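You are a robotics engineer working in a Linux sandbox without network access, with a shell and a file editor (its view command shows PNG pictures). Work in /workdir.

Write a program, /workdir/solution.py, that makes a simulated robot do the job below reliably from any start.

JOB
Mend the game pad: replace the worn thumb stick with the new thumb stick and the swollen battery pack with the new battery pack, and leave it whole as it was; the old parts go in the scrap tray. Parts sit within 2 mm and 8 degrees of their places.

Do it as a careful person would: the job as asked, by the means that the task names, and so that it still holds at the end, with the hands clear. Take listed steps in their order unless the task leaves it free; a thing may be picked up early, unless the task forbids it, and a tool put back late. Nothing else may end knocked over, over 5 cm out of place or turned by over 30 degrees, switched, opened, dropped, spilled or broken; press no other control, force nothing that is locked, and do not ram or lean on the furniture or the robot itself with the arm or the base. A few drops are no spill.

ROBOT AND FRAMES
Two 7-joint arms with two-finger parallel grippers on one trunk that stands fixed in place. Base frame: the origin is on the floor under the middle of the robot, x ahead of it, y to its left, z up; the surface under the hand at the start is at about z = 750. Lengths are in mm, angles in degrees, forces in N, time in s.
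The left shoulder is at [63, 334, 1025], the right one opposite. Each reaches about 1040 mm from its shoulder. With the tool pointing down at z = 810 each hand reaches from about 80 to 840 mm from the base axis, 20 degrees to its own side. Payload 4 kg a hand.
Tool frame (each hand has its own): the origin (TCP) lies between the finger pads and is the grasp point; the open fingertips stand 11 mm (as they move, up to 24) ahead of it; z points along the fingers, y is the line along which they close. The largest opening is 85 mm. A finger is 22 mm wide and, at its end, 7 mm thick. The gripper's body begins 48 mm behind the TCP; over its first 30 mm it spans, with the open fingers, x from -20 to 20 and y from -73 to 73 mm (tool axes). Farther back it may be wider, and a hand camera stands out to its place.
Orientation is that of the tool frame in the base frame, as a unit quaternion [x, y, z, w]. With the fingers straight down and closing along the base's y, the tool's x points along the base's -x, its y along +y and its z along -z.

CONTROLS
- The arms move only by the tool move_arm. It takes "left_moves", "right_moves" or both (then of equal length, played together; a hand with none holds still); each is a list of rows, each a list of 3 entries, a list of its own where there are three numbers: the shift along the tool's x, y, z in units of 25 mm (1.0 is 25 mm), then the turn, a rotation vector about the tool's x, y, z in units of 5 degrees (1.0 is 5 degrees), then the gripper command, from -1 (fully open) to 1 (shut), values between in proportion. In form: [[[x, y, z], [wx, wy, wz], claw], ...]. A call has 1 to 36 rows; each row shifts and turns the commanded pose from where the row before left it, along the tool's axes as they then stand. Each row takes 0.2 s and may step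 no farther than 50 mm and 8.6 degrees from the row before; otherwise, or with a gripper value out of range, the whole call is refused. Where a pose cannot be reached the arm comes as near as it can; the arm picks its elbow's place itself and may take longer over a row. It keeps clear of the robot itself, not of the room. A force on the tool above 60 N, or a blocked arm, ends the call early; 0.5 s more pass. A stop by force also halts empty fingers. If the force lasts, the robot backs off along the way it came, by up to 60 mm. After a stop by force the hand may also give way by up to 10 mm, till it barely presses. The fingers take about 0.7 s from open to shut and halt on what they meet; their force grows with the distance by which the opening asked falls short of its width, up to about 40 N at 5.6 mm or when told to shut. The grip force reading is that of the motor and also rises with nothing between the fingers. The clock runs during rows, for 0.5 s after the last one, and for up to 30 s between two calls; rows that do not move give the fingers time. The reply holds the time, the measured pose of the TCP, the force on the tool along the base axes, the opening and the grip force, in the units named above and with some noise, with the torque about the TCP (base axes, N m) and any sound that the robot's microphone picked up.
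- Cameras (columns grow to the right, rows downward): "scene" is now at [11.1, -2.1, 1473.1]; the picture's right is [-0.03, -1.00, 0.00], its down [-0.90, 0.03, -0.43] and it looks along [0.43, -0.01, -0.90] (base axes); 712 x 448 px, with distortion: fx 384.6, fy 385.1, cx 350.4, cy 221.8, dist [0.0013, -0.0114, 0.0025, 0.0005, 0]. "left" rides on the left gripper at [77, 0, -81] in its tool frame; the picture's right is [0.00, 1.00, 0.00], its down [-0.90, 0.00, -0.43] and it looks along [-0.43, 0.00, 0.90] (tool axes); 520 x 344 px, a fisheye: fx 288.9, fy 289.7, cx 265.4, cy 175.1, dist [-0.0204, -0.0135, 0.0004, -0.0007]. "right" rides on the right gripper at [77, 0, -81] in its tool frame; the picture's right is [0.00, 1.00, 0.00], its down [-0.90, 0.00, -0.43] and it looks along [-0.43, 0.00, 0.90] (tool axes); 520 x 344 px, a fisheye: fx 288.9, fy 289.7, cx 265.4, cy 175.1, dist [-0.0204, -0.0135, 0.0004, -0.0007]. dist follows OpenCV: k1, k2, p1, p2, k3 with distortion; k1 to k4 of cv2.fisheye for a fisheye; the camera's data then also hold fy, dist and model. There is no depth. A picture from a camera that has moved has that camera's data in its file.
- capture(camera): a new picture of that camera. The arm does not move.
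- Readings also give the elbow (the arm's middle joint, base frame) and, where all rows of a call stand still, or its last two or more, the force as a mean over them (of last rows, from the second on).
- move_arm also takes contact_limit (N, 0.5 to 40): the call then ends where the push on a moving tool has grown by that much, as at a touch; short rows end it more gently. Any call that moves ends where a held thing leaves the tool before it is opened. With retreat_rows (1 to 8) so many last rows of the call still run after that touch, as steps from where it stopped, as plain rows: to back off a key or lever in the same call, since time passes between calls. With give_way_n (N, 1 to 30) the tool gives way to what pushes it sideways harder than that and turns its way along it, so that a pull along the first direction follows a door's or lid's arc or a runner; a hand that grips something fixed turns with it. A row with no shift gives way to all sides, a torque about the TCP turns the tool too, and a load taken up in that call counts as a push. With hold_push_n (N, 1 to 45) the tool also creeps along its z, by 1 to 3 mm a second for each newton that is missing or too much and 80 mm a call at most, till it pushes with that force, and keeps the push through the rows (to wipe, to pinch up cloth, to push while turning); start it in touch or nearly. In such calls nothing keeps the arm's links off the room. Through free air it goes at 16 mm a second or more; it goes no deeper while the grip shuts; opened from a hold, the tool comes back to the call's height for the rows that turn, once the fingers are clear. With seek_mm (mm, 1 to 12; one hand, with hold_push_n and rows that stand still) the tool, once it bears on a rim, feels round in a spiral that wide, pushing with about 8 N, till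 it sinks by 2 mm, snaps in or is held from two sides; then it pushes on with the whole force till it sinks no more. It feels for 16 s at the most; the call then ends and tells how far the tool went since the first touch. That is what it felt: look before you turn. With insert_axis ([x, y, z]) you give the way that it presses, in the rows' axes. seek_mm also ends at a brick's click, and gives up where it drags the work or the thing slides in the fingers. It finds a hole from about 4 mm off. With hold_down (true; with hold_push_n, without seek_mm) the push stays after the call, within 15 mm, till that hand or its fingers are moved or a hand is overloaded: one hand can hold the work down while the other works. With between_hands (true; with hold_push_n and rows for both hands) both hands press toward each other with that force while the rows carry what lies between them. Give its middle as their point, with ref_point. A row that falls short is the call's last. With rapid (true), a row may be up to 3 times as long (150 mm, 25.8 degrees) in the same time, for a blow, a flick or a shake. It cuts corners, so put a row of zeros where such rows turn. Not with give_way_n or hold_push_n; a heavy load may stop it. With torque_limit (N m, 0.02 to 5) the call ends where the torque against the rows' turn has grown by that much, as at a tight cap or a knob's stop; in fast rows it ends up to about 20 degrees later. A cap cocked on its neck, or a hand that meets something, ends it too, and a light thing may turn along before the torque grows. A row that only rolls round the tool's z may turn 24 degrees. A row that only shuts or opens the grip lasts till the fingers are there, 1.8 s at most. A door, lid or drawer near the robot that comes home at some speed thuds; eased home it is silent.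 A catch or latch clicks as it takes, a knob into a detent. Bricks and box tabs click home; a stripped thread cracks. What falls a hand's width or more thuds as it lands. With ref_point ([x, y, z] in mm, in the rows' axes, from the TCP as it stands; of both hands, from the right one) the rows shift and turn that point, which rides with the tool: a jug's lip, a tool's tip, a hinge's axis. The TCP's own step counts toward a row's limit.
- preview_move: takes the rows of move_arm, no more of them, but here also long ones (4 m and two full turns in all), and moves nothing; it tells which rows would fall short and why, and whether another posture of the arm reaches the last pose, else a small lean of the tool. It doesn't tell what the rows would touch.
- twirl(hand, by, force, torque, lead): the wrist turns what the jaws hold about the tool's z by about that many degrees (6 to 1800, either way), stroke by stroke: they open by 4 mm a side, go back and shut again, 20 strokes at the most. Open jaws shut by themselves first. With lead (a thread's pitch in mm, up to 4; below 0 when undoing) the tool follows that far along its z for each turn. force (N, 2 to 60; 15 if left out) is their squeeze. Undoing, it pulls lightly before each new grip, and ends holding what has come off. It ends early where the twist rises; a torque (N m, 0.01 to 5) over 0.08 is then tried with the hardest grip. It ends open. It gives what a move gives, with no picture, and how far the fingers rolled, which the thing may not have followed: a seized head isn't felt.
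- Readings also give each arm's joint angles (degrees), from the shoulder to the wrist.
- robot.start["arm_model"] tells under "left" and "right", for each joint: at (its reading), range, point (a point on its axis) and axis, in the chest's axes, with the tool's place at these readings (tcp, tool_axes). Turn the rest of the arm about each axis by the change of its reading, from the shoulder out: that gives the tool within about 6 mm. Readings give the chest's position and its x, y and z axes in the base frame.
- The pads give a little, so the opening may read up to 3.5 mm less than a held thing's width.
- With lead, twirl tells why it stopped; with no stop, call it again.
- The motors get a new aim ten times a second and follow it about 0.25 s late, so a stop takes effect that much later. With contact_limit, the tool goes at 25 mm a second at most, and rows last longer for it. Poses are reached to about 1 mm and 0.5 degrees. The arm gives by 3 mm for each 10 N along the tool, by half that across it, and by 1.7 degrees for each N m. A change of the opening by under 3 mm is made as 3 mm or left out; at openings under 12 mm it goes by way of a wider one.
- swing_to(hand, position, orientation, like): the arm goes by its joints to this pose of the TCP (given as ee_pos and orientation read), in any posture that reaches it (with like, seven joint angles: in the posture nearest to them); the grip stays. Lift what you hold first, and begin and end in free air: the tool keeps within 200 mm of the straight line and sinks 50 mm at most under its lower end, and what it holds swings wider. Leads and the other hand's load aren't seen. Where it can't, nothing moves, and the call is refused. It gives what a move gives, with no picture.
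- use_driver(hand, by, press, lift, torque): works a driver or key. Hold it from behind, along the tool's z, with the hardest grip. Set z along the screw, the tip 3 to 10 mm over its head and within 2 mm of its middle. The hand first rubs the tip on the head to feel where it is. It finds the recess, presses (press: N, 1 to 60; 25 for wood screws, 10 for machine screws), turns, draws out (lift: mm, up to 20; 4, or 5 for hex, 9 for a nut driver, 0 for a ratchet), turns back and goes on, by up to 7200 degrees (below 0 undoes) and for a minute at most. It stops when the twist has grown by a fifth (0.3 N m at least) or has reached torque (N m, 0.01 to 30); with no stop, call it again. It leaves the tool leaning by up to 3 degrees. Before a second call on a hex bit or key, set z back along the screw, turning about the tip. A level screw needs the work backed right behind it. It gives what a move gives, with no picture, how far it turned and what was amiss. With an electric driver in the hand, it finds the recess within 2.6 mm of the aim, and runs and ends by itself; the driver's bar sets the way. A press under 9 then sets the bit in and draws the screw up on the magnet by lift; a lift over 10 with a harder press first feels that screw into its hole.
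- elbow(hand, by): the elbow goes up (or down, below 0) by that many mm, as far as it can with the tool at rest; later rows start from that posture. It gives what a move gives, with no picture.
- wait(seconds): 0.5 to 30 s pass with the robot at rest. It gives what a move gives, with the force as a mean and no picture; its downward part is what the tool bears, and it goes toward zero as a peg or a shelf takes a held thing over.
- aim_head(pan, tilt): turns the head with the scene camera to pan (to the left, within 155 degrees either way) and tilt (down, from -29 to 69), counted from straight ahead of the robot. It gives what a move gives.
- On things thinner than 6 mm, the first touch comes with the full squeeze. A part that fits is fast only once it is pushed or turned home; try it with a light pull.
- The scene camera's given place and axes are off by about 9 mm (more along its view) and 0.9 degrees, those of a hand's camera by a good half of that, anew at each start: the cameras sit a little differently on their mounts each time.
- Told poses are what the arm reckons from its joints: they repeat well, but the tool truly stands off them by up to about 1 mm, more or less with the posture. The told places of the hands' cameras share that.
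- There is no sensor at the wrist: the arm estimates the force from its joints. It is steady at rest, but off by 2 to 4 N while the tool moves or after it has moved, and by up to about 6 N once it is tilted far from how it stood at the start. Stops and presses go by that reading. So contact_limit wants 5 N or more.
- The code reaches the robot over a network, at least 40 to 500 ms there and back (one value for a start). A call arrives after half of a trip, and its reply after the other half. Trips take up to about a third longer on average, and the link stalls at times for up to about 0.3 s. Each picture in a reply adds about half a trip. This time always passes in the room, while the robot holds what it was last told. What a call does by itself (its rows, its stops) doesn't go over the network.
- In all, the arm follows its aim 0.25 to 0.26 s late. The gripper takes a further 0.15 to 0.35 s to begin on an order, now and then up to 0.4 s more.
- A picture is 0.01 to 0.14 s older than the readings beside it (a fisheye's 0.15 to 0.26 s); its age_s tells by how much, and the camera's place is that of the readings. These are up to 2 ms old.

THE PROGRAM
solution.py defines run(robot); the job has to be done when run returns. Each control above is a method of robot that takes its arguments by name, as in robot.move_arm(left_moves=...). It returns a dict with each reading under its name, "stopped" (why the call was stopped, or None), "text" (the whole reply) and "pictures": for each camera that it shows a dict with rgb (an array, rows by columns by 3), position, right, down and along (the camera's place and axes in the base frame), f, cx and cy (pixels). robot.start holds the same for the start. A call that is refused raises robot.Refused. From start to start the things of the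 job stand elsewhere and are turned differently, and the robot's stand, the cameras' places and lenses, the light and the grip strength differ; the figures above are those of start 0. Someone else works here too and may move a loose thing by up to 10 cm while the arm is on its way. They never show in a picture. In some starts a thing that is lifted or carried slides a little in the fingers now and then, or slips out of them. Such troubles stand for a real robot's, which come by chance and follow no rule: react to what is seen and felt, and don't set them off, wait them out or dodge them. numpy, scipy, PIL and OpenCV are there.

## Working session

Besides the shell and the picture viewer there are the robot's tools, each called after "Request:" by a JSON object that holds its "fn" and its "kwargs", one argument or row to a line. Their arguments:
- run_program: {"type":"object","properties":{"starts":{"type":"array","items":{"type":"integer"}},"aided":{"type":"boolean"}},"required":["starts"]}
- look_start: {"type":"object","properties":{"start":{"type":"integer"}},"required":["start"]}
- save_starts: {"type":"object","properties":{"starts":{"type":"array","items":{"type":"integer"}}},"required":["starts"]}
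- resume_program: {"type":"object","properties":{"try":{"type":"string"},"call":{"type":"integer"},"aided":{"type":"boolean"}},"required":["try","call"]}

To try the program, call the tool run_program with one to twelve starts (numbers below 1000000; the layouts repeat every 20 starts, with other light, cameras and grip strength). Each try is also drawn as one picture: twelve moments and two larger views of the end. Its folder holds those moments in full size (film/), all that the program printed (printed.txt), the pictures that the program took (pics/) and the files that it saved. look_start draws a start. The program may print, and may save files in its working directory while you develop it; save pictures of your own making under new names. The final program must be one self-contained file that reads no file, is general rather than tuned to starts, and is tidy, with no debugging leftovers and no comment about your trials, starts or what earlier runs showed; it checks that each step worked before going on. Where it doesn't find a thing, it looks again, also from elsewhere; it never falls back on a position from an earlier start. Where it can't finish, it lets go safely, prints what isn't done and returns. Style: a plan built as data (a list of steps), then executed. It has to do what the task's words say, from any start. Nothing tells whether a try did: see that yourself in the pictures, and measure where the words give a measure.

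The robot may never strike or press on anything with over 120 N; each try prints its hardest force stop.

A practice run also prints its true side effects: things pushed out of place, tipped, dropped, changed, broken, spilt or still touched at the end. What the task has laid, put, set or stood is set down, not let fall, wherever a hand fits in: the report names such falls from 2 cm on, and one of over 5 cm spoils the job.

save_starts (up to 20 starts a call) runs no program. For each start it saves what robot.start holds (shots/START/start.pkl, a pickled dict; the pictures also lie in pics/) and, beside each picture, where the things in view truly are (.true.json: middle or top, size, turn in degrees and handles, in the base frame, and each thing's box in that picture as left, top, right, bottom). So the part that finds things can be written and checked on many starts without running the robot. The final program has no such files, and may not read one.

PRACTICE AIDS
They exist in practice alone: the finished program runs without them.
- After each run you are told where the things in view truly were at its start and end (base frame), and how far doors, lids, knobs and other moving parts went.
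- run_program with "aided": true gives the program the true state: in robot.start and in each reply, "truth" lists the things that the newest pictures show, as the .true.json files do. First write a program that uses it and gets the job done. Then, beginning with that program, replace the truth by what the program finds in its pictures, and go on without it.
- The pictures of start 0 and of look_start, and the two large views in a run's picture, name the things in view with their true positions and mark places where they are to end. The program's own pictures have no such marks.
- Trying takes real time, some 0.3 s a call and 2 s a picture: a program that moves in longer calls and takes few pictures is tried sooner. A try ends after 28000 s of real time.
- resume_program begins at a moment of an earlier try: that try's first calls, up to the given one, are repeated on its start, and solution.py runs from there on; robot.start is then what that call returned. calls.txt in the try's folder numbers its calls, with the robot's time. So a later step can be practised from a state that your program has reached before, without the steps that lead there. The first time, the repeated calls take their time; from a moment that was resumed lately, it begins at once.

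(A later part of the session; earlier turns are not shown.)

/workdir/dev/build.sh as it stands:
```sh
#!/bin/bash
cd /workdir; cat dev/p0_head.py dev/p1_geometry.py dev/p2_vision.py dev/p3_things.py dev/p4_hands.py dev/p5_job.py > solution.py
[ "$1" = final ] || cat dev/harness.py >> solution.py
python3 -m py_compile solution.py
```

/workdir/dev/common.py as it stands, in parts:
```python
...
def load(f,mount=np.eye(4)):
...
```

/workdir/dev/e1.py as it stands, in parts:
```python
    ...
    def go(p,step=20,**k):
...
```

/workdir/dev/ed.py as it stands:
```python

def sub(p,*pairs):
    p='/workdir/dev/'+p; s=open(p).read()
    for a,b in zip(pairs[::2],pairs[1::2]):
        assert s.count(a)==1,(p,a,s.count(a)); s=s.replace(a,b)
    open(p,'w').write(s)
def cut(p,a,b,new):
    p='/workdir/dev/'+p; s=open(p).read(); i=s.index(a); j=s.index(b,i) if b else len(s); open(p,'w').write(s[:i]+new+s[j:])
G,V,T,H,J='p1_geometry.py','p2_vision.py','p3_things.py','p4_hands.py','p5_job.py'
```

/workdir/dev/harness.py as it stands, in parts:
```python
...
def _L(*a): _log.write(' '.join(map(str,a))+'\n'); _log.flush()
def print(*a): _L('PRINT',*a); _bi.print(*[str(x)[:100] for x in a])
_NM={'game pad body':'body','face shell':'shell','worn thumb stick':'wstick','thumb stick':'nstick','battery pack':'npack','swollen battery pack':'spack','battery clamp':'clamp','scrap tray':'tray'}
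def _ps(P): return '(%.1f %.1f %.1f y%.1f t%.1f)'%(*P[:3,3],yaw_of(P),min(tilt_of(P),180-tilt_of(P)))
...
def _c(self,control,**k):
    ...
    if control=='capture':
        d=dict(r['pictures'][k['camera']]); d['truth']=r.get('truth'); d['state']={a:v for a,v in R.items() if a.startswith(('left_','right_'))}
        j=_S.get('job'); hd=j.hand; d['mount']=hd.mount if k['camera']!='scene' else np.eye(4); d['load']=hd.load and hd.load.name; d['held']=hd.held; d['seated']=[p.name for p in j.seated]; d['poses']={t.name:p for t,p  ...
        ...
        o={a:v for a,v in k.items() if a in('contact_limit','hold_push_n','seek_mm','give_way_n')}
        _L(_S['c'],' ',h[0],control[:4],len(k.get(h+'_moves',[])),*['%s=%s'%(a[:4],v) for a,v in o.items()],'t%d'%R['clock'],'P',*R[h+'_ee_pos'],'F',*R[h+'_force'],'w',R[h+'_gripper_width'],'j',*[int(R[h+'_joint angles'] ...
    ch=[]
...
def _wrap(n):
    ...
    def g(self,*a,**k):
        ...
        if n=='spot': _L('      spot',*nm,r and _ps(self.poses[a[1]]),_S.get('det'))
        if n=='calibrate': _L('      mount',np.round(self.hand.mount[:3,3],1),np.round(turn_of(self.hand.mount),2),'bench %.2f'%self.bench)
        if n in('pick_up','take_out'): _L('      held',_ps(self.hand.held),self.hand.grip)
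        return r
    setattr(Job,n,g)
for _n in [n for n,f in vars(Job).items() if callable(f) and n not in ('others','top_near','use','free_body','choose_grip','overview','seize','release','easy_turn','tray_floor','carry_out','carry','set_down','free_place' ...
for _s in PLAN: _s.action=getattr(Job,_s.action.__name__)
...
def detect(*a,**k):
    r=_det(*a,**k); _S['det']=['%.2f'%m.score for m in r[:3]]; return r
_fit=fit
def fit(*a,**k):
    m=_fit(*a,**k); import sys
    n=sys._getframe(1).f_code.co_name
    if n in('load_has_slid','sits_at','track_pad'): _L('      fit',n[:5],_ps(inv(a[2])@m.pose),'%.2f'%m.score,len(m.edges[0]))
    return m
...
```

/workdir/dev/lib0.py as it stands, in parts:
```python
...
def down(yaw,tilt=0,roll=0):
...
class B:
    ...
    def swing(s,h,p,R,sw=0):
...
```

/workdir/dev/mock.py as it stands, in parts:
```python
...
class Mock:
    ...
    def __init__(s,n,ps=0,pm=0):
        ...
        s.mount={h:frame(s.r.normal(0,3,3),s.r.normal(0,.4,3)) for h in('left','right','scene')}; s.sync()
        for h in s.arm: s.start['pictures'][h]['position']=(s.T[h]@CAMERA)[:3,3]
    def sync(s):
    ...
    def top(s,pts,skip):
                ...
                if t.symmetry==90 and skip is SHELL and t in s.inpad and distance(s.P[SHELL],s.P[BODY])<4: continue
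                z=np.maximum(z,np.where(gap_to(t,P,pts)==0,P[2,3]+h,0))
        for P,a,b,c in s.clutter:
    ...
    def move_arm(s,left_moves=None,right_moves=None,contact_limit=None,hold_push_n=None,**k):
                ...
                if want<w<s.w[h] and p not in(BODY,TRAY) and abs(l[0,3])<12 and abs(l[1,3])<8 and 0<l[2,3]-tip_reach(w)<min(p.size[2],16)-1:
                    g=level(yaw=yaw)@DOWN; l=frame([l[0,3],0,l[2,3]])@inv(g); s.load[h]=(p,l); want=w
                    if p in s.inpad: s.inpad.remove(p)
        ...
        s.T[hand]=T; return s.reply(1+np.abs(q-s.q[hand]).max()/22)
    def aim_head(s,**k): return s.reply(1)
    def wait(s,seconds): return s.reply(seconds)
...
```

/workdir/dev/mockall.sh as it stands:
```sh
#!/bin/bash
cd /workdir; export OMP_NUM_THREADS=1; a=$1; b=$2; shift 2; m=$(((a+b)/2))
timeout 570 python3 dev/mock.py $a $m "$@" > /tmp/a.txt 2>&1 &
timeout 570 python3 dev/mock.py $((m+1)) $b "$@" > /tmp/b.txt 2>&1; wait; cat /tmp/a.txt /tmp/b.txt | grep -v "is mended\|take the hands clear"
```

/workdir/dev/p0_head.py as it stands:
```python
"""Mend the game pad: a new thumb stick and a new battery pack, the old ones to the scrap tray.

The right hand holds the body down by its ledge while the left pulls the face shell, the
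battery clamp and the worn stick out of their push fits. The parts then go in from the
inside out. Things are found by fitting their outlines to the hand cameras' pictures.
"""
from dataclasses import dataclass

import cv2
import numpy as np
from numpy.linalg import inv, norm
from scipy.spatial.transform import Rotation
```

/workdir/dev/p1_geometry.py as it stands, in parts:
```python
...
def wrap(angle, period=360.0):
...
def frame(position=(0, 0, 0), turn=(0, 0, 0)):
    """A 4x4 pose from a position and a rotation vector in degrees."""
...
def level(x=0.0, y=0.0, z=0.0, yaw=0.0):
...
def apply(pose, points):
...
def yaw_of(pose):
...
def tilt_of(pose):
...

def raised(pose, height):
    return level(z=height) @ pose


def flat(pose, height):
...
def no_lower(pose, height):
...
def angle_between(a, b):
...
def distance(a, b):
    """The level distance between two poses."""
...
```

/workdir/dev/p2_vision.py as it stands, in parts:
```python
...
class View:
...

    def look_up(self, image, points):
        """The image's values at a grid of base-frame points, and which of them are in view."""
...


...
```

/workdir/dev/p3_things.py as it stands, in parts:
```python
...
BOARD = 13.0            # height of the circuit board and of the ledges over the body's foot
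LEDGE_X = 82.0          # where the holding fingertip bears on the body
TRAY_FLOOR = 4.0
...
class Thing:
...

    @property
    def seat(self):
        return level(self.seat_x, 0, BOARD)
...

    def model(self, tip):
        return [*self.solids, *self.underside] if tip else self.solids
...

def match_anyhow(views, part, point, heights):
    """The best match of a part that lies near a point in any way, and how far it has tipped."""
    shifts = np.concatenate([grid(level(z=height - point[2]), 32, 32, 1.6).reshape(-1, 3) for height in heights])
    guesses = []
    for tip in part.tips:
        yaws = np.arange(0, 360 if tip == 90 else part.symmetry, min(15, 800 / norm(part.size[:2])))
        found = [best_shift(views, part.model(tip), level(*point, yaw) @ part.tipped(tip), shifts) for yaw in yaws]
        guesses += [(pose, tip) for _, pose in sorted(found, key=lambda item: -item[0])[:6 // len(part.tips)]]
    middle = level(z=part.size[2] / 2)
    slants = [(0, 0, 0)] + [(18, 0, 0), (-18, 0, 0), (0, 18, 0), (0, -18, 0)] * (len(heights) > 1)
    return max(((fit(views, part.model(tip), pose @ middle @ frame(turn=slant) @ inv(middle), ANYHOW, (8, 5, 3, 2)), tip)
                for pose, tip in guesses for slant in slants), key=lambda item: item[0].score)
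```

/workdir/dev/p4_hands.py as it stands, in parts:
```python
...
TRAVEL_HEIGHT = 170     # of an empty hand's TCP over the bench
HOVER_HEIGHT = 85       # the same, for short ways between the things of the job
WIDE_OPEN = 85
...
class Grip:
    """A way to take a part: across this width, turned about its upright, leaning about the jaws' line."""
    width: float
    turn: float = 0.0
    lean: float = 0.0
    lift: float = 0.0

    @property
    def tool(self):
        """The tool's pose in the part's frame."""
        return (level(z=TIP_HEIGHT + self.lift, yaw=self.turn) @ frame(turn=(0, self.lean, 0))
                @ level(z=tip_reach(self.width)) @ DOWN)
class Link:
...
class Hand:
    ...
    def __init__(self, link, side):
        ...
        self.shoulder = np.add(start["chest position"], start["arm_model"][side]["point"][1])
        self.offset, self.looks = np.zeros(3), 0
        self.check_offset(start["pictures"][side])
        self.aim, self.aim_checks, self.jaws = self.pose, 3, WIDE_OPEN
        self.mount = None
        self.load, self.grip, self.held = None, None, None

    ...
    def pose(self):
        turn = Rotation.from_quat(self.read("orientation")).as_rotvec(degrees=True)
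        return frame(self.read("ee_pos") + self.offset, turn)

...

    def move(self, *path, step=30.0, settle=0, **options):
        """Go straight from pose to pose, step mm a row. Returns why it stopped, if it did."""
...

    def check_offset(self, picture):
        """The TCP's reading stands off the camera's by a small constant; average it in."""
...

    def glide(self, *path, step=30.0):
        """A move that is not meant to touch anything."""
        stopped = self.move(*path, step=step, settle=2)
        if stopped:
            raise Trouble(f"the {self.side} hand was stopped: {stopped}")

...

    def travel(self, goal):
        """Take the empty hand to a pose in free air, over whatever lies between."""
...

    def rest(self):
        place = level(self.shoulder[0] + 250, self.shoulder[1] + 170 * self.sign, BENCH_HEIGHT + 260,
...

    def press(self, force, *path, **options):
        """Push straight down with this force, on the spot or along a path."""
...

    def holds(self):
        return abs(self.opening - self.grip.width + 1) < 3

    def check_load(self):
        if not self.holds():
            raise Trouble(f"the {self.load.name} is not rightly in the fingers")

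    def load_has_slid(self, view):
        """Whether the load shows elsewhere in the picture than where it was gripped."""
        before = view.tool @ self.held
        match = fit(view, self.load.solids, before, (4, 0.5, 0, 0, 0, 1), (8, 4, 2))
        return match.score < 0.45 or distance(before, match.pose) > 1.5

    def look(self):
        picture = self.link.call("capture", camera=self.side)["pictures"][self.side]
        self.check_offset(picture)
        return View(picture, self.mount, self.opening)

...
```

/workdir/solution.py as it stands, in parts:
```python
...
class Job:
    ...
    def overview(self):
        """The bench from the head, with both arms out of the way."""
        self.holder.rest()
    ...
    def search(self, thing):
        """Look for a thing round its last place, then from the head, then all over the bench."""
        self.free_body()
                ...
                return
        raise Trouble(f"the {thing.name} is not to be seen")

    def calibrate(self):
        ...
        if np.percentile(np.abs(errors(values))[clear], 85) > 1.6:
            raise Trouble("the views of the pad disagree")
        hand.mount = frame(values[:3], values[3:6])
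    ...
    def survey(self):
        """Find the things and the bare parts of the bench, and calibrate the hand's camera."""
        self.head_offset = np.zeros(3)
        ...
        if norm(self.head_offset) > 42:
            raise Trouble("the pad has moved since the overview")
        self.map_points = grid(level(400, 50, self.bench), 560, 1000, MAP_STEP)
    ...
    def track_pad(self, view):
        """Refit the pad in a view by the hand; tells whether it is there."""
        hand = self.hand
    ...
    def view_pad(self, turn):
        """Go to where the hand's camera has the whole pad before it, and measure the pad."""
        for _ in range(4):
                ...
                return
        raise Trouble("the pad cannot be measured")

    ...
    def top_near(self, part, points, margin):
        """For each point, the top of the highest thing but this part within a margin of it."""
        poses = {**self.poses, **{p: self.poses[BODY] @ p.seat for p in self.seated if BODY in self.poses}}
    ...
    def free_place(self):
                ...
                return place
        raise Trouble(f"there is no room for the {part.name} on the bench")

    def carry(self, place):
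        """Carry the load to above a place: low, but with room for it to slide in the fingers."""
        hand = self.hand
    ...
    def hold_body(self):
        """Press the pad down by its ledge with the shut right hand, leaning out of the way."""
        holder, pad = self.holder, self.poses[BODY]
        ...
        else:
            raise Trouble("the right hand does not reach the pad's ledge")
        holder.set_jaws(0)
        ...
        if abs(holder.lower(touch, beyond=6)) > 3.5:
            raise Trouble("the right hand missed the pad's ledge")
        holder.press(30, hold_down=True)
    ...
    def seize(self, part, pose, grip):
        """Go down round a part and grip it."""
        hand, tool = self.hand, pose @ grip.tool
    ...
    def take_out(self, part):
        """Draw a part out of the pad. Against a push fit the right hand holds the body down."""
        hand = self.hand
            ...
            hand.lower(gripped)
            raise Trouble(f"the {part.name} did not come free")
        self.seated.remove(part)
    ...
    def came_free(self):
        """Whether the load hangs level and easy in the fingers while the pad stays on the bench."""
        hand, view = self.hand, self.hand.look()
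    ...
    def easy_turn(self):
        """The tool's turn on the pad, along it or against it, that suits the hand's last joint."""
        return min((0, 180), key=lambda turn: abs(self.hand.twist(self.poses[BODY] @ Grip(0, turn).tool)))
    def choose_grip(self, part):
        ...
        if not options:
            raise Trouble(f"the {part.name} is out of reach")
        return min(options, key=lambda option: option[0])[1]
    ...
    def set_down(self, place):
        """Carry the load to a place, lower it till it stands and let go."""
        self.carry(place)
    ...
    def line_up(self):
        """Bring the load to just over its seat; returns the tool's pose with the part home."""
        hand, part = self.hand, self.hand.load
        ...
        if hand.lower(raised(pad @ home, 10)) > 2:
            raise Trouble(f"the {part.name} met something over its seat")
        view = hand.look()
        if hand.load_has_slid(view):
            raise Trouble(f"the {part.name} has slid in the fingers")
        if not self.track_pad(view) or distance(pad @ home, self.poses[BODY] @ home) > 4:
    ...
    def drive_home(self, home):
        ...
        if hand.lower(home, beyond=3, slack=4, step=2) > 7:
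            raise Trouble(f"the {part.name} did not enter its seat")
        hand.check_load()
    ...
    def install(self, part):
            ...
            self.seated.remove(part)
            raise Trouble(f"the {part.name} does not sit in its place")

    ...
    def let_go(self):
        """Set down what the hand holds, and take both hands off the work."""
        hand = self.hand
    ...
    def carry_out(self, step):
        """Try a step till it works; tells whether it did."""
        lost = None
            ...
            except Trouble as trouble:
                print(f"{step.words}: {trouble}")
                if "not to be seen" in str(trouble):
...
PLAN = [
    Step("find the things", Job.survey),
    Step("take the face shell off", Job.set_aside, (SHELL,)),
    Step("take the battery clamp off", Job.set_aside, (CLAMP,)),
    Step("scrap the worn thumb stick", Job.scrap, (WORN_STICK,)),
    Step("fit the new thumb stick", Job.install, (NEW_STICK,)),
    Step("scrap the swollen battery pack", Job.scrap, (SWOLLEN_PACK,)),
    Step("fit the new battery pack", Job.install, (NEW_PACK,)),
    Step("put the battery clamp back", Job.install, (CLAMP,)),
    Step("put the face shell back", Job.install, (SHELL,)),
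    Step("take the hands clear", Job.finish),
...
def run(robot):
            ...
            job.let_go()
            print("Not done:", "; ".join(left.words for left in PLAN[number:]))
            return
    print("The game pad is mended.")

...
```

```bash
cd /workdir && python3 - <<'E'
exec(open('/workdir/dev/ed.py').read())
cut(T,"def match_anyhow",None,'''def match_anyhow(views, part, point, heights):
    """The matches of a part that lies near a point, on one of these heights, in any way."""
    shifts = np.concatenate([grid(level(z=height), 32, 32, 1.6).reshape(-1, 3) for height in heights])
    middle = level(z=part.size[2] / 2)
    slants = [(0, 0, 0)] + [(18, 0, 0), (-18, 0, 0), (0, 18, 0), (0, -18, 0)] * (len(heights) > 1)
    for tip in part.tips:
        solids, tipped = part.model(tip), part.tipped(tip)
        yaws = np.arange(0, 360 if tip == 90 else part.symmetry, min(15, 800 / norm(part.size[:2])))
        guesses = [best_shift(views, solids, level(*point[:2], 0, yaw) @ tipped, shifts) for yaw in yaws]
        for _, guess in sorted(guesses, key=lambda guess: -guess[0])[:3]:
            for slant in slants:
                slanted = guess @ inv(tipped) @ middle @ frame(turn=slant) @ inv(middle) @ tipped
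                match = fit(views, solids, slanted, ANYHOW, (8, 5, 3, 2))
                if tilt_of(match.pose @ inv(tipped)) < 40:
                    yield match


''')
sub(T,"""    def model(self""",'''    def lying(self, pose):
        """The frame in the middle of whichever side it lies on."""
        return pose @ inv(self.tipped(tip_of(pose)))

    def model(self''')
sub(G,"def raised(",'''def tip_of(pose):
    return 90 * round(tilt_of(pose) / 90)


def raised(''')
sub(H,"HOVER_HEIGHT = 85 ","HOVER_HEIGHT = 115",
'''    """A way to take a part: across this width, turned about its upright, leaning about the jaws' line."""
''','''    """A way to take a part: across this width, turned about its upright, leaning away from the
    camera's side, higher than usual and shifted to the camera's side."""
''',"    lift: float = 0.0\n","    lift: float = 0.0\n    shift: float = 0.0\n",
"frame(turn=(0, self.lean, 0))","frame((-self.shift, 0, 0), (0, self.lean, 0))",
"""        self.offset, self.looks = np.zeros(3), 0
        self.check_offset(""","""        self.joint_ranges = np.array(start["arm_model"][side]["range"])
        self.offsets, self.offset_weights = np.zeros(6), np.diag([0.1] * 3 + [0.3] * 3)
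        self.check_offsets(""",
"""        return frame(self.read("ee_pos") + self.offset, turn)""","""        return frame(self.read("ee_pos") + self.offsets[:3], turn) @ frame(self.offsets[3:])""",
"        self.check_offset(picture)\n","        self.check_offsets(picture)\n",
"""    def move(self""",'''    def bends_to(self, pose):
        angles = self.posture(pose)
        return all(self.joint_ranges[:, 0] + 8 < angles) and all(angles < self.joint_ranges[:, 1] - 8)

    def move(self''',
"""        if stopped:
            raise Trouble(f"the {self.side} hand""","""        if self.load:
            self.check_load()
        if stopped:
            raise Trouble(f"the {self.side} hand""")
cut(H,"    def check_offset(","    def glide",'''    def check_offsets(self, picture):
        """The TCP's reading and the camera's differ by small constants in base and tool axes."""
        slopes = np.c_[np.eye(3), self.pose[:3, :3]]
        error = picture["position"] - (self.pose @ CAMERA)[:3, 3]
        self.offset_weights += slopes.T @ slopes
        self.offsets += np.linalg.solve(self.offset_weights, slopes.T @ error)

''')
cut(H,"    def travel(","    def rest",'''    def swing(self, goal):
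        self.link.call("swing_to", hand=self.side, position=goal[:3, 3].tolist(),
                       orientation=Rotation.from_matrix(goal[:3, :3]).as_quat().tolist(),
                       like=self.posture(goal).tolist())
        self.aim, self.aim_checks = self.pose, 0

    def travel(self, goal):
        """Take the empty hand to a pose in free air, over whatever lies between."""
        last_joint = self.read("joint angles")[6] + wrap(self.twist(goal) - self.twist(self.aim))
        if distance(self.aim, goal) > 280 or angle_between(self.aim, goal) > 40 or abs(last_joint) > 168:
            self.rise(BENCH_HEIGHT + TRAVEL_HEIGHT)
            with suppress(Trouble):
                self.swing(no_lower(goal, BENCH_HEIGHT + TRAVEL_HEIGHT))
        clear = BENCH_HEIGHT + HOVER_HEIGHT
        start, end = no_lower(self.aim, clear), no_lower(goal, clear)
        turn = self.turn_to(goal)
        halfway = [level(*(start + end)[:3, 3] / 2, yaw_of(start) + turn / 2) @ DOWN] * (abs(turn) > 90)
        self.glide(start, *halfway, end, goal)

''')
sub(H,"* (abs(turn) > 90)","if abs(turn) > 90 else []")
cut(H,"    def press(","    def holds",'''    def press(self, force, **options):
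        """Push down with this force; the arm gives outward under it, so aim a little inward."""
        x, y, _ = self.wrist(self.aim)
        way = np.array([-0.2 * x, -0.2 * y, -np.hypot(x, y)])
        self.move(settle=8, hold_push_n=force, insert_axis=(way / norm(way) @ self.aim[:3, :3]).tolist(), **options)

''')
cut(H,"    def check_load(","    def look",'''    def check_load(self):
        if not self.holds():
            raise Trouble(f"the {self.load.name} has slipped")

    def follow_load(self, view):
        """Note how far the load has slid down the fingers; tells whether it is still well held."""
        match = fit([view], self.load.solids, view.tool @ self.held, (0, 0.3, 5, 0, 0, 1), (8, 4, 2))
        slide = (inv(view.tool) @ match.pose)[2, 3] - self.held[2, 3]
        if match.score < 0.45 or abs(slide) > 3.5:
            return False
        self.held = raised(self.held, max(slide, 0))
        return True

''')
sub('p0_head.py',"from dataclasses","from contextlib import suppress\nfrom dataclasses")
E
cat > dev/p5_job.py <<'E'
# ---------------------------------------------------------------- the job

MAP_STEP = 2.5
CARRY_HEIGHTS = (33, 48)    # of a carried part's foot over the bench
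JAW_ROOM = 12               # how much wider than a part the jaws are as they go round it
RIGHTING_LEAN = 58          # of the tool, as it stands a tipped part up again
ENTERED = 2.4               # a part that stops within this height of its seat has gone in
FEEL_ROUND = [(0, 0), (0.8, 0), (-0.8, 0), (0, 0.7), (0, -0.7), (1.6, 0), (-1.6, 0), (0, 0)]
TRIES = 7


def gap_to(thing, pose, points):
    """How far points lie outside a thing's footprint, seen from above; below 0 inside it."""
    to_plan = inv(flat(pose, 0))
    corners, local = apply(to_plan @ pose, thing.corners)[:, :2], apply(to_plan, points)[..., :2]
    beyond = np.maximum(corners.min(0) - local, local - corners.max(0))
    return norm(np.maximum(beyond, 0), axis=-1) + np.minimum(beyond.max(-1), 0)


def in_work_area(point):
    return 120 < point[0] < 700 and abs(point[1]) < 560


class Job:
    def __init__(self, robot):
        self.link = Link(robot)
        self.hand, self.holder = Hand(self.link, "left"), Hand(self.link, "right")
        self.bench = BENCH_HEIGHT
        self.poses, self.unsure = {}, set()
        self.seated, self.scrapped = [SHELL, CLAMP, WORN_STICK, SWOLLEN_PACK], []
        self.tray_spot = np.array([-26.0, 0])
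        self.failed_grips = []
        self.holder_way_in = None
        self.head_offset = np.zeros(3)
        self.first_view, self.map_points, self.map_bare = None, None, None

    # ------------------------------------------------------------ looking

    def overview(self):
        """The bench from the head, with both arms out of the way."""
        self.holder.rest()
        self.hand.rest()
        self.link.call("aim_head", pan=5, tilt=63)
        picture = self.link.call("capture", camera="scene")["pictures"]["scene"]
        return View({**picture, "position": picture["position"] + self.head_offset}, np.eye(4))

    def look_down(self, point, away, sideways=(0,)):
        """Views of a point from above and from so far to the side; none if it is out of reach."""
        hand, views = self.hand, []
        for tilt in (20, 0, 35):
            for turn in sorted(range(-180, 180, 30), key=abs):
                middle = hand.viewpoint(point, yaw_of(hand.aim) + turn, away, tilt)
                places = [middle @ level(y=y) for y in sideways]
                if all(map(hand.reaches_from_above, places)) and abs(hand.twist(middle)) < 135:
                    hand.jaws = WIDE_OPEN
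                    for place in places:
                        hand.travel(place)
                        views.append(hand.look())
                    return views
        return views

    def note(self, thing, pose):
        self.poses[thing] = pose
        self.unsure.discard(thing)

    def spot(self, view, thing):
        """Find a thing that stands on the bench and note its pose; tells whether it shows."""
        hints = [self.poses[thing]] if thing in self.poses else []
        if thing is BODY:
            colour = "teal" if SHELL in self.seated else "green"
            matches = detect(view, BODY, self.bench, pad_solids(self.seated), colour, hints)
        else:
            matches = detect(view, thing, self.bench, hints=hints)
        if thing not in (BODY, TRAY):
            matches = [m for m in matches if self.top_near(thing, m.pose[:3, 3], 3) <= self.bench]
        matches = [m for m in matches if in_work_area(m.pose[:3, 3]) and (view.tool is None or m.score > 0.66)]
        if not matches:
            return False
        pose = max(matches, key=lambda m: m.score - sum(distance(m.pose, hint) for hint in hints) / 500).pose
        if thing is NEW_PACK:
            pose = read_label(view, pose)
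        elif hints:
            change = yaw_of(pose) - yaw_of(hints[0])
            pose = pose @ level(yaw=wrap(change, thing.symmetry) - change)
        self.note(thing, flat(pose, self.bench))
        return True

    def suspects(self, view, part):
        """The points in a view where a stray part may lie, the likeliest first."""
        points = self.map_points + (0, 0, 10)
        (on_bench, seen), (on_things, _) = (view.look_up(view.colour(cue), points) for cue in part.cues)
        if view.tool is None:
            on_bench -= 0.7 * self.first_view.look_up(self.first_view.colour(part.cues[0]), points)[0]
        values = seen * np.where(self.top_near(part, points, 6) > self.bench, on_things, np.maximum(on_bench, 0))
        last = self.poses.get(part, self.poses[BODY])[:3, 3]
        found = [(contrast / (1 + (norm(points[row, column] - last) / 150) ** 2), points[row, column])
                 for contrast, row, column in peaks(values, np.sqrt(np.prod(part.size[:2])) / MAP_STEP, 20)]
        return [point for _, point in sorted(found, key=lambda item: -item[0]) if in_work_area(point)][:3]

    def examine(self, part, points):
        """Look closely at these points for a part that lies in any way; tells whether it shows."""
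        best = None
        for point in points:
            views = self.look_down(point, 200, (0, -55, 55))
            heights = np.arange(self.bench, min(self.top_near(part, point, part.size[0] / 2 + 10), self.bench + 24) + 1, 4)
            for match in match_anyhow(views, part, point, heights) if views else ():
                middle = apply(match.pose, (0, 0, part.size[2] / 2))
                fair = (middle[2] > self.top_near(part, middle, 0) - 5
                        and -4 < apply(match.pose, part.corners)[:, 2].min() - self.bench < np.ptp(heights) + 4
                        and (tip_of(match.pose) or looks_like(views[0], part, match.pose)))
                if fair and match.score > (best.score if best else 0.55):
                    best = match
                    self.note(part, read_label(views[0], match.pose) if part is NEW_PACK else match.pose)
            if best and best.score > 0.72:
                break
        return best is not None

    def search(self, thing):
        """Look for a thing round its last place, then from the head, then all over the bench."""
        known = [self.poses[thing][:3, 3]] if thing in self.poses else []
        sweep = [(x, y, self.bench) for x in (320, 480) for y in (280, 50, -180)]
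        for point in known + [None] + sweep:
            for view in [self.overview()] if point is None else self.look_down(point, 290):
                if self.spot(view, thing) if thing in (BODY, TRAY) else self.examine(thing, self.suspects(view, thing)):
                    return
        raise Trouble(f"the {thing.name} is not to be seen")

    def calibrate(self):
        """Find how the hand's camera sits, from high and low views of the pad from two sides."""
        hand, solids, views, edges = self.hand, pad_solids(self.seated), [], []
        for twist in (-90, 90):
            for tilt, away, sideways in ((22, 280, 0), (0, 215, -60), (0, 215, 60)):
                middle = raised(self.poses[BODY], 20)[:3, 3]
                place = hand.viewpoint(middle, hand.yaw_for(middle, twist), away, tilt)
                hand.travel(max((place @ level(y=sideways + y) for y in (0, -40, 40, -80, 80, -120, 120)),
                                key=hand.reaches_from_above))
                views.append(hand.look())
                if not self.spot(views[-1], BODY):
                    raise Trouble("the pad is not where it was")
                edges += fit(views[-1:], solids, self.poses[BODY], NEARLY_LYING, (14, 10, 6, 3, 2, 2)).edges
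        clear = np.concatenate([found[3] for found in edges])

        def errors(values):
            mount, pad = frame(values[:3], values[3:6]), self.poses[BODY] @ level(*values[6:])
            return np.concatenate([misses(view, found, inv(view.told @ mount) @ pad)
                                   for view, found in zip(views, edges)])

        values = np.zeros(10)
        for scale in (50, 5, 1.5):
            values = solve(errors, clear, values, [5, 5, 5, 1, 1, 1, 20, 20, 0.15, 5], scale)
        if np.percentile(np.abs(errors(values))[clear], 90) > 1.8:
            raise Trouble("the views of the pad disagree")
        hand.mount = frame(values[:3], values[3:6])
        self.note(BODY, self.poses[BODY] @ level(*values[6:]))
        self.bench = self.poses[BODY][2, 3]

    def track_pad(self, view):
        """Refit the pad in a view by the hand; tells whether it is there."""
        hand = self.hand
        for _ in range(2):
            solids = pad_solids(self.seated)
            if hand.load:
                solids = solids + placed(hand.load, inv(self.poses[BODY]) @ view.tool @ hand.held, 9, False)
            match = fit([view], solids, self.poses[BODY])
            if len(match.edges[0][0]) < 80:
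                match = fit([view], solids, self.poses[BODY], (3, 3, 0, 0, 0, 0), (6, 3, 2))
            if match.score > 0.68:
                self.note(BODY, match.pose)
                return True
            if not self.spot(view, BODY):
                break
        return False

    def view_pad(self, turn):
        """Go to where the hand's camera has the whole pad before it, and measure the pad."""
        for _ in range(4):
            pad = self.poses[BODY]
            self.hand.jaws = WIDE_OPEN
            self.hand.travel(pad @ level(yaw=turn) @ level(-5, 0, HOVER_HEIGHT) @ DOWN)
            view = self.hand.look()
            if not self.track_pad(view):
                self.search(BODY)
            elif distance(pad, self.poses[BODY]) < 15 and angle_between(pad, self.poses[BODY]) < 10:
                return view
        raise Trouble("the pad cannot be measured")

    def in_tray(self, part):
        """Whether enough of the tray's floor is covered for this part and those before it."""
        if not any(self.spot(view := found, TRAY) for found in self.look_down(self.poses[TRAY][:3, 3], 240)):
            raise Moved(TRAY)
        floor = grid(level(z=TRAY_FLOOR + 5), 112, 86, 1)
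        red, seen = view.look_up(view.colour("red"), apply(self.poses[TRAY], floor))
        covered = floor[seen & (red < 0.3)][:, :2]
        if len(covered) < 0.75 * sum(np.prod(thing.size[:2]) for thing in {part, *self.scrapped}):
            return False
        middle = covered.mean(0) + 0.01
        self.tray_spot = np.clip(middle - 49 * middle / norm(middle), (-27, -12), (27, 12))
        return True

    # ------------------------------------------------------------ room on the bench

    def top_near(self, part, points, margin):
        """For each point, the top of the highest thing but this part within a margin of it."""
        poses = {**self.poses, **{p: self.poses[BODY] @ p.seat for p in self.seated if BODY in self.poses}}
        tops = np.full(np.shape(points)[:-1], self.bench)
        for thing in poses.keys() - {part, *self.scrapped}:
            gap, top = gap_to(thing, poses[thing], points), apply(poses[thing], thing.corners)[:, 2].max()
            if thing is TRAY:
                top = np.where(gap < -5 - margin, self.bench + TRAY_FLOOR, top)
            tops = np.maximum(tops, np.where(gap <= margin, top, 0))
        return tops

    def stands_flat(self, part):
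        return tilt_of(self.poses[part]) < 7 and self.poses[part][2, 3] < self.bench + 3

    def free_place(self, held):
        """The nearest pose on bare bench for a part so held, with room for the hand."""
        hand, points = self.hand, self.map_points
        part, now, leaning = hand.load, hand.aim @ hand.held, tilt_of(held @ DOWN) > 40
        bare = cv2.medianBlur(self.map_bare.astype(np.uint8), 5) > 0
        bare &= self.top_near(part, points, 18) <= self.bench
        bare &= points[..., 0] < max(pose[0, 3] for thing, pose in self.poses.items() if thing is not part) + 45
        room = cv2.distanceTransform(np.pad(bare, 1).astype(np.uint8), cv2.DIST_L2, 5)[1:-1, 1:-1] * MAP_STEP
        length, width, _ = part.size
        shapes = [grid(level(), length, width, 7), grid(inv(held), 24, hand.grip.width + 40, 8)]
        shapes += [grid(level(100), 160, 80, 20)] * leaning
        shape = np.concatenate([points.reshape(-1, 3) for points in shapes])
        middles = points[::3, ::3][room[::3, ::3] > min(length, width) / 2]
        options = []
        for turn in range(-180, 180, 15):
            cells = (middles[:, None] + apply(level(yaw=yaw_of(now) + turn), shape) - points[0, 0]) / MAP_STEP
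            margins = sample(room, cells[..., :2]).min(1)
            costs = norm(middles[:, :2] - now[:2, 3], axis=1) + 0.8 * abs(turn) - 12 * np.minimum(margins, 18)
            options += [(costs[i], i, turn) for i in np.flatnonzero(margins > 2)]
        for _, index, turn in sorted(options):
            place = level(*middles[index], yaw_of(now) + turn)
            tool = place @ inv(held)
            if (hand.reaches(place @ inv(hand.held)) and hand.reaches(place @ Grip(width).tool, 20)
                    and distance(place, self.poses[BODY] @ level(120)) > 45
                    and (hand.reaches(tool, 20) and hand.bends_to(tool) and abs(hand.twist(tool)) < 120
                         if leaning else abs(hand.turn_to(tool)) < 100)):
                return place
        raise Trouble(f"there is no room for the {part.name} on the bench")

    def carry(self, place):
        """Carry the load to above a place: low, but with room for it to slide in the fingers."""
        hand = self.hand
        part, start, turn = hand.load, hand.aim @ hand.held, hand.turn_to(place @ inv(hand.held))
        shape = grid(level(), max(part.size[0], 24), part.size[1] + 16, 4)
        path = []
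        for share in np.linspace(0, 1, int(max(distance(start, place) / 15, abs(turn) / 7.5)) + 2):
            pose = level(*(1 - share) * start[:3, 3] + share * place[:3, 3], yaw_of(place) + (share - 1) * turn)
            top = self.top_near(part, apply(pose, shape), 26).max() - self.bench
            path.append(flat(pose, self.bench + max(np.clip(top + 17, *CARRY_HEIGHTS), top + 6)))
        hand.glide(*[pose @ inv(hand.held) for pose in (no_lower(start, path[0][2, 3]), *path)], step=18)

    # ------------------------------------------------------------ holding the body

    def hold_body(self):
        """Press the pad down by its ledge with the shut right hand, leaning out of the way."""
        holder, pad = self.holder, self.poses[BODY]
        for pitch in (0, 12, 22, 32):
            corner = (11 * np.sign(pitch), 2, tip_reach(0))
            touch = (pad @ level(LEDGE_X, 5 * np.sign(pitch), BOARD, -90) @ DOWN @ frame(turn=(25, 0, 0))
                     @ frame(turn=(0, -pitch, 0)) @ inv(frame(corner)))
            way_in = frame(80 * pad[:3, 0]) @ raised(touch, 134)
            if holder.reaches(touch) and holder.reaches(way_in):
                break
        else:
            raise Trouble("the right hand does not reach the pad's ledge")
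        if holder.jaws:
            holder.set_jaws(0)
        holder.travel(way_in)
        self.holder_way_in = way_in
        holder.glide(raised(touch, 40))
        if (not self.track_pad(self.hand.look())
                or distance(pad @ level(LEDGE_X), self.poses[BODY] @ level(LEDGE_X)) > 2):
            raise Trouble("the pad has moved")
        if abs(holder.lower(touch, beyond=6)) > 2.5:
            raise Trouble("the right hand missed the pad's ledge")
        holder.press(36, hold_down=True)

    def free_body(self):
        way_in, self.holder_way_in = self.holder_way_in, None
        if way_in is not None:
            self.holder.rise(self.bench + 80, step=20)
            self.holder.glide(way_in)
        self.holder.rest()

    # ------------------------------------------------------------ taking parts

    def seize(self, part, pose, grip):
        """Go down round a part and grip it."""
        hand, tool = self.hand, pose @ grip.tool
        hand.jaws = grip.width + JAW_ROOM
        hand.travel(tool @ level(z=-88))
        if hand.lower(tool) < 3:
            hand.grip = grip
            hand.set_jaws(0)
            if hand.holds():
                hand.load, hand.held, self.failed_grips = part, inv(hand.pose) @ pose, []
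                return
            hand.set_jaws(grip.width + JAW_ROOM)
        self.failed_grips.append(grip)
        self.unsure.add(part)
        raise Trouble(f"the fingers missed the {part.name}")

    def take_out(self, part):
        """Draw a part out of the pad. Against a push fit the right hand holds the body down."""
        hand = self.hand
        turn = 0 if part.push else self.easy_turn()
        self.view_pad(turn)
        if part.push:
            self.hold_body()
        self.poses[part] = self.poses[BODY] @ part.seat
        self.link.sounds = ""
        self.seize(part, self.poses[part], Grip(part.size[1], turn, shift=-10 * (part is SHELL)))
        gripped = hand.aim
        hand.move(raised(gripped, 16), step=2, settle=2)
        if part.push and "pop" not in self.link.sounds and not self.came_free():
            hand.lower(gripped)
            raise Trouble(f"the {part.name} did not come free")
        self.seated.remove(part)
        self.free_body()
        hand.check_load()

    def came_free(self):
        """Whether the load hangs level and easy in the fingers while the pad stays on the bench."""
        hand, view = self.hand, self.hand.look()
        return hand.holds() and abs(hand.read("force")[2]) < TOUCH and hand.follow_load(view) and self.track_pad(view)

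    def easy_turn(self):
        """The tool's turn on the pad, along it or against it, that suits the hand's last joint."""
        return min((0, 180), key=lambda turn: abs(self.hand.twist(self.poses[BODY] @ Grip(0, turn).tool)))

    def choose_grip(self, part):
        """The best way to take a loose part: with room for the fingers, and handy for what follows."""
        hand, pose, tip = self.hand, part.lying(self.poses[part]), tip_of(self.poses[part])
        size = np.ptp(apply(part.tipped(tip), part.corners), axis=0)
        options = []
        for turn, lean, way in product((0, 90, 180, 270), (0, 10, -10, 20, -20), (0, -1, 1)):
            along, width = size[1::-1] if turn % 180 else size[:2]
            if width + JAW_ROOM > WIDE_OPEN:
                continue
            shift = 12.5 - along / 2 if (tip, turn) == (90, 0) else way * along / 4
            grip = Grip(width, turn, lean, 0, shift)
            tool = pose @ grip.tool
            if not hand.reaches_from_above(tool):
                continue
            tips = np.array([grid(tool @ level(0, side * (width / 2 + 9), tip_reach(width)), 22, 10, 2)
                             for side in (-1, 1)])
            lift = max(0, (self.top_near(part, tips, 0.5) + 0.7 - tips[..., 2]).max())
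            grip.lift = min(lift, size[2] - TIP_HEIGHT - 2.5, 0.3 * size[2])
            if tip:
                unhandy = 900 * (turn != 0) + 15 * (lean + 20)
            else:
                unhandy = 100 * abs(lean) + {0: 0, 90: 700, 180: 300}[abs(wrap(turn - self.easy_turn(), part.seat_symmetry))]
            failed = sum((old.turn, old.lean) == (turn, lean) for old in self.failed_grips[1:])
            options.append((400 * lift + 500 * abs(way) + 3000 * failed + unhandy + abs(hand.twist(tool) - 40), grip))
        if not options:
            raise Trouble(f"the {part.name} is out of reach")
        return min(options, key=lambda option: option[0])[1]

    def pick_up(self, part):
        """Take a loose part; tells whether it is held squarely enough to be fitted."""
        hand = self.hand
        for _ in range(4):
            if part in self.unsure:
                self.search(part)
            grip, expected = self.choose_grip(part), self.poses[part]
            if not self.stands_flat(part):
                break
            hand.jaws = min(grip.width + 40, WIDE_OPEN)
            hand.travel(expected @ grip.tool @ level(z=-88))
            if not self.spot(hand.look(), part):
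                self.unsure.add(part)
            elif distance(expected, self.poses[part]) < 15 and angle_between(expected, self.poses[part]) < 12:
                break
        self.seize(part, part.lying(self.poses[part]), grip)
        square = self.stands_flat(part) and grip.width == part.size[1] and not (grip.lean or grip.lift or grip.shift)
        if square:
            view = hand.look()
            between = view.tool @ level(y=hand.jaw_middle) @ inv(grip.tool)
            match = fit([view], part.solids, flat(between, self.bench), (3, 0.3, 0, 0, 0, 0.5), (5, 3, 2))
            hand.held = inv(view.tool) @ match.pose
            hand.jaw_middle, square = hand.held[1, 3], match.score > 0.55
        hand.glide(raised(hand.aim, 15), step=5)
        return square

    # ------------------------------------------------------------ leaving parts

    def release(self):
        hand = self.hand
        self.poses[hand.load] = flat(hand.pose @ hand.held, self.bench)
        self.unsure.add(hand.load)
        hand.load = None
        hand.set_jaws(max(hand.grip.width, hand.opening) + JAW_ROOM)
        hand.rise(self.bench + HOVER_HEIGHT, step=12)

    def set_down(self, place):
        """Carry the load to a place, lower it till it stands and let go."""
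        self.carry(place)
        self.hand.lower(place @ inv(self.hand.held), beyond=8, slack=4)
        self.release()

    def put_away(self):
        """Set the load down on bare bench; a tipped part is rolled towards its foot on the way."""
        hand, part = self.hand, self.hand.load
        tip = tip_of(self.poses[part])
        roll = RIGHTING_LEAN - hand.grip.lean if tip and hand.grip.turn == 0 else 0
        held = hand.held @ part.tipped(tip) @ inv(part.tipped(tip - roll))
        place = self.free_place(held)
        if roll:
            self.carry(place)
            hand.held = held
        self.set_down(place)
        if not tip:
            self.spot(hand.look(), part)

    def lay_in_tray(self):
        hand, middle = self.hand, self.poses[TRAY][:3, 3]
        yaw = hand.yaw_for(middle, np.clip(hand.read("joint angles")[6], -130, 130))
        self.carry(level(*middle, yaw) @ level(20) @ DOWN @ hand.held)
        if not self.spot(hand.look(), TRAY):
            raise Moved(TRAY)
        self.set_down(level(*apply(self.poses[TRAY], (*self.tray_spot, TRAY_FLOOR)), yaw_of(hand.aim @ hand.held)))

    def line_up(self):
        """Bring the load to just over its seat; returns the tool's pose with the part home."""
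        hand, part = self.hand, self.hand.load
        handy = Grip(0, self.easy_turn()).tool @ hand.held
        seat = min((part.seat @ level(yaw=turn) for turn in range(0, 360, part.seat_symmetry)),
                   key=lambda seat: angle_between(seat, handy))
        for _ in range(3):
            pad = self.poses[BODY]
            self.carry(pad @ seat @ inv(hand.held) @ level(-45) @ hand.held)
            if not self.track_pad(hand.look()):
                raise Moved(BODY)
            if distance(pad, self.poses[BODY]) < 15:
                break
        pad = self.poses[BODY]
        self.carry(pad @ seat)
        if hand.lower(raised(pad @ seat @ inv(hand.held), 10)) > 2:
            hand.check_load()
            raise Trouble(f"the {part.name} met something over its seat")
        view = hand.look()
        if not hand.follow_load(view):
            raise Trouble(f"the {part.name} has slid in the fingers")
        if not self.track_pad(view) or distance(pad @ seat, self.poses[BODY] @ seat) > 4:
            raise Moved(BODY)
        return self.poses[BODY] @ seat @ inv(hand.held)

    def ease_in(self, home):
        """Lower the load into its seat, feeling round for it, and press a push fit."""
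        hand, part = self.hand, self.hand.load
        for offset in FEEL_ROUND:
            goal = home @ level(*offset)
            hand.glide(no_lower(hand.aim, goal[2, 3] + 7.5), raised(goal, 7.5), step=3)
            if hand.lower(goal, beyond=3, slack=ENTERED, step=2) < ENTERED:
                break
        hand.check_load()
        if part.push and hand.pose[2, 3] - home[2, 3] < 6:
            hand.press(part.push)
        if "snap" not in self.link.sounds and hand.pose[2, 3] - home[2, 3] > ENTERED:
            raise Trouble(f"the {part.name} did not enter its seat")

    def press_home(self, part):
        """Press on a part in its seat with the shut fingers."""
        hand = self.hand
        top = self.poses[BODY] @ part.seat @ level(0, 0, part.size[2] + tip_reach(0), self.easy_turn()) @ DOWN
        hand.jaws = 0
        hand.travel(raised(top, 25))
        if abs(hand.lower(top, beyond=4, slack=3)) < 3.5:
            hand.press(part.push + 6)
        hand.rise(self.bench + HOVER_HEIGHT, step=12)

    # ------------------------------------------------------------ the steps

    def survey(self):
        """Find the things and the bare parts of the bench, and calibrate the hand's camera."""
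        self.head_offset, self.poses = np.zeros(3), {}
        view = self.overview()
        missing = [t for t in (BODY, TRAY, NEW_STICK, NEW_PACK) if not self.spot(view, t)]
        if BODY in missing:
            self.search(BODY)
        first_seen = self.poses[BODY]
        self.calibrate()
        self.head_offset = (self.poses[BODY] - first_seen)[:3, 3] * [1, 1, 0]
        if norm(self.head_offset) > 42:
            raise Trouble("the pad has moved since the overview")
        view.pose = frame(self.head_offset) @ view.pose
        self.first_view, self.map_points = view, grid(level(400, 80, self.bench), 560, 1000, MAP_STEP)
        self.map_bare = bare_bench(view, self.map_points)
        for thing in self.poses.keys() - {BODY}:
            self.poses[thing] = frame(self.head_offset) @ self.poses[thing]
        for thing in missing:
            self.search(thing)

    def set_aside(self, part):
        if part in self.seated:
            self.take_out(part)
            self.put_away()
        for _ in range(4):
            if part in self.unsure:
                self.search(part)
            if self.stands_flat(part):
                return
            self.pick_up(part)
            self.put_away()
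        raise Trouble(f"the {part.name} does not stand on the bench")

    def scrap(self, part):
        if part in self.seated:
            self.take_out(part)
            self.lay_in_tray()
        if not self.in_tray(part):
            self.pick_up(part)
            self.lay_in_tray()
            if not self.in_tray(part):
                raise Trouble(f"the {part.name} is not in the tray")
        self.scrapped.append(part)

    def install(self, part):
        if part in self.seated:
            self.set_aside(part)
        for _ in range(4):
            if self.pick_up(part):
                break
            self.put_away()
        else:
            raise Trouble(f"the {part.name} cannot be gripped squarely")
        self.link.sounds = ""
        self.ease_in(self.line_up())
        self.seated.append(part)
        self.release()
        view = self.view_pad(self.easy_turn())
        if part.push and "snap" not in self.link.sounds and sits_at(view, part, self.poses[BODY] @ part.seat):
            self.press_home(part)
            view = self.view_pad(self.easy_turn())
        if not sits_at(view, part, self.poses[BODY] @ part.seat):
            if "snap" not in self.link.sounds:
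                self.seated.remove(part)
            raise Trouble(f"the {part.name} does not sit in its place")
        if part.push and self.link.sounds.rfind("snap") <= self.link.sounds.rfind("pop"):
            raise Trouble(f"the {part.name} did not snap home")

    def finish(self):
        self.hand.rest()

    # ------------------------------------------------------------ when a step fails

    def let_go(self):
        """Set down what the hand holds, and take both hands off the work."""
        hand = self.hand
        if hand.load and hand.load not in self.seated and hand.opening > 3:
            hand.grip = Grip(hand.opening, turn=180)
            hand.rise(self.bench + CARRY_HEIGHTS[1] + hand.held[2, 3], step=8)
            self.put_away()
        elif hand.load:
            self.release()
        hand.rise(self.bench + HOVER_HEIGHT, step=12)
        self.free_body()

    def give_up(self):
        """Let go in any case: on bare bench if that works, else on whatever is under the hand."""
        with suppress(Trouble):
            self.let_go()
        with suppress(Trouble):
            if self.hand.load:
                self.hand.lower(raised(self.hand.aim, self.bench - self.hand.aim[2, 3]))
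                self.release()

    def carry_out(self, step):
        """Try a step till it works; tells whether it did."""
        for attempt in range(TRIES):
            try:
                if attempt:
                    self.let_go()
                for thing in self.unsure & {BODY, TRAY}:
                    self.search(thing)
                step.action(self, *step.parts)
                return True
            except Trouble as trouble:
                print(f"{step.words}: {trouble}")
                if isinstance(trouble, Moved):
                    self.unsure.add(trouble.thing)
        return False


@dataclass
class Step:
    words: str
    action: object
    parts: tuple = ()


PLAN = [
    Step("find the things", Job.survey),
    Step("take the face shell off", Job.set_aside, (SHELL,)),
    Step("take the battery clamp off", Job.set_aside, (CLAMP,)),
    Step("scrap the worn thumb stick", Job.scrap, (WORN_STICK,)),
    Step("fit the new thumb stick", Job.install, (NEW_STICK,)),
    Step("scrap the swollen battery pack", Job.scrap, (SWOLLEN_PACK,)),
    Step("fit the new battery pack", Job.install, (NEW_PACK,)),
    Step("put the battery clamp back", Job.install, (CLAMP,)),
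    Step("put the face shell back", Job.install, (SHELL,)),
    Step("take the hands clear", Job.finish),
]


def run(robot):
    job = Job(robot)
    for number, step in enumerate(PLAN):
        if not job.carry_out(step):
            job.give_up()
            print("Not done:", "; ".join(left.words for left in PLAN[number:]))
            return
    print("The game pad is mended.")
E
python3 - <<'E'
exec(open('/workdir/dev/ed.py').read())
sub('p0_head.py',"import dataclass\n","import dataclass\nfrom functools import cached_property\nfrom itertools import product\n")
sub(T,"    @property\n    def corners","    @cached_property\n    def corners","LEDGE_X = 82.0","LEDGE_X = 80.0")
sub(H,"        self.mount = None\n","        self.mount, self.jaw_middle = None, 0.0\n")
sub('harness.py',"('others','top_near','use',","('note','stands_flat','suspects','look_down','top_near',","'load_has_slid',","'follow_load','pick_up',","len(m.edges[0])","len(m.edges[0][0])",
"        if n=='calibrate'","        if n=='examine': _L('      examine',r,r and _ps(self.poses[a[0]]),r and tip_of(self.poses[a[0]]),np.round(a[1])[:,:2].astype(int).tolist())\n        if n=='in_tray': _L('      in_tray',r,self.tray_spot.round())\n        if n=='calibrate'",
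"_fit=fit\n","""_ma=match_anyhow
def match_anyhow(*a):
    r=list(_ma(*a)); _L('      anyhow',*['%.2f %s %d'%(m.score,_ps(m.pose),tip_of(m.pose)) for m in sorted(r,key=lambda m:-m.score)[:1]]); return r
_fit=fit
""","_bi.print(*[str(x)[:100] for x in a])","_bi.print(_S['c'],*[str(x).split(': ',1)[-1][:60] for x in a])",
"self.hand.grip)","*np.round(list(vars(self.hand.grip).values()),1))")
sub('mock.py',"gap_to(t,P,pts)==0","gap_to(t,P,pts)<=0","g=level(yaw=yaw)@DOWN; l=frame([l[0,3],0,l[2,3]])@inv(g);","l[1,3]=0;")
E
dev/build.sh; dev/mockall.sh 0 19
```

```text
0 OK t465 calls 199 pics 40 real 14 
1 OK t462 calls 189 pics 40 real 17 
2 OK t451 calls 189 pics 40 real 16 
3 OK t467 calls 191 pics 40 real 15 
4 OK t564 calls 237 pics 55 real 27 
    102 reach left [-99.3 105.1 175. ] 
    103 "scrap the worn thumb stick: the left arm fell short of its aim 
5 OK t454 calls 193 pics 40 real 16 
6 OK t509 calls 209 pics 42 real 17 
    71 reach left [-85.6  87.7 175. ] 
    72 "scrap the worn thumb stick: the left arm fell short of its aim 
7 OK t471 calls 192 pics 40 real 17 
8 FAIL t139 calls 53 pics 10 real 7 
    46 reach left [-114.5   99.7  175. ] 
    47 "take the battery clamp off: the left arm fell short of its aim 
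    47 reach left [-117.    97.8  175. ] 
    48 "take the battery clamp off: the left arm fell short of its aim 
    48 reach left [-117.    97.8  175. ] 
    49 "take the battery clamp off: the left arm fell short of its aim 
    49 reach left [-117.    97.8  175. ]
9 OK t461 calls 193 pics 40 real 17 
10 OK t477 calls 195 pics 40 real 15 
11 FAIL t2471 calls 1248 pics 539 real 261 
    177 "find the things: the new thumb stick is not to be seen 
12 OK t452 calls 189 pics 40 real 18 
13 OK t469 calls 193 pics 41 real 18 
14 OK t482 calls 194 pics 40 real 15 
15 OK t488 calls 207 pics 42 real 18 
    46 reach left [-104.3  105.2  175. ] 
    47 "take the battery clamp off: the left arm fell short of its aim 
16 OK t473 calls 189 pics 40 real 19 
17 OK t446 calls 189 pics 40 real 21 
18 OK t451 calls 189 pics 40 real 19 
19 OK t480 calls 197 pics 40 real 20 
```

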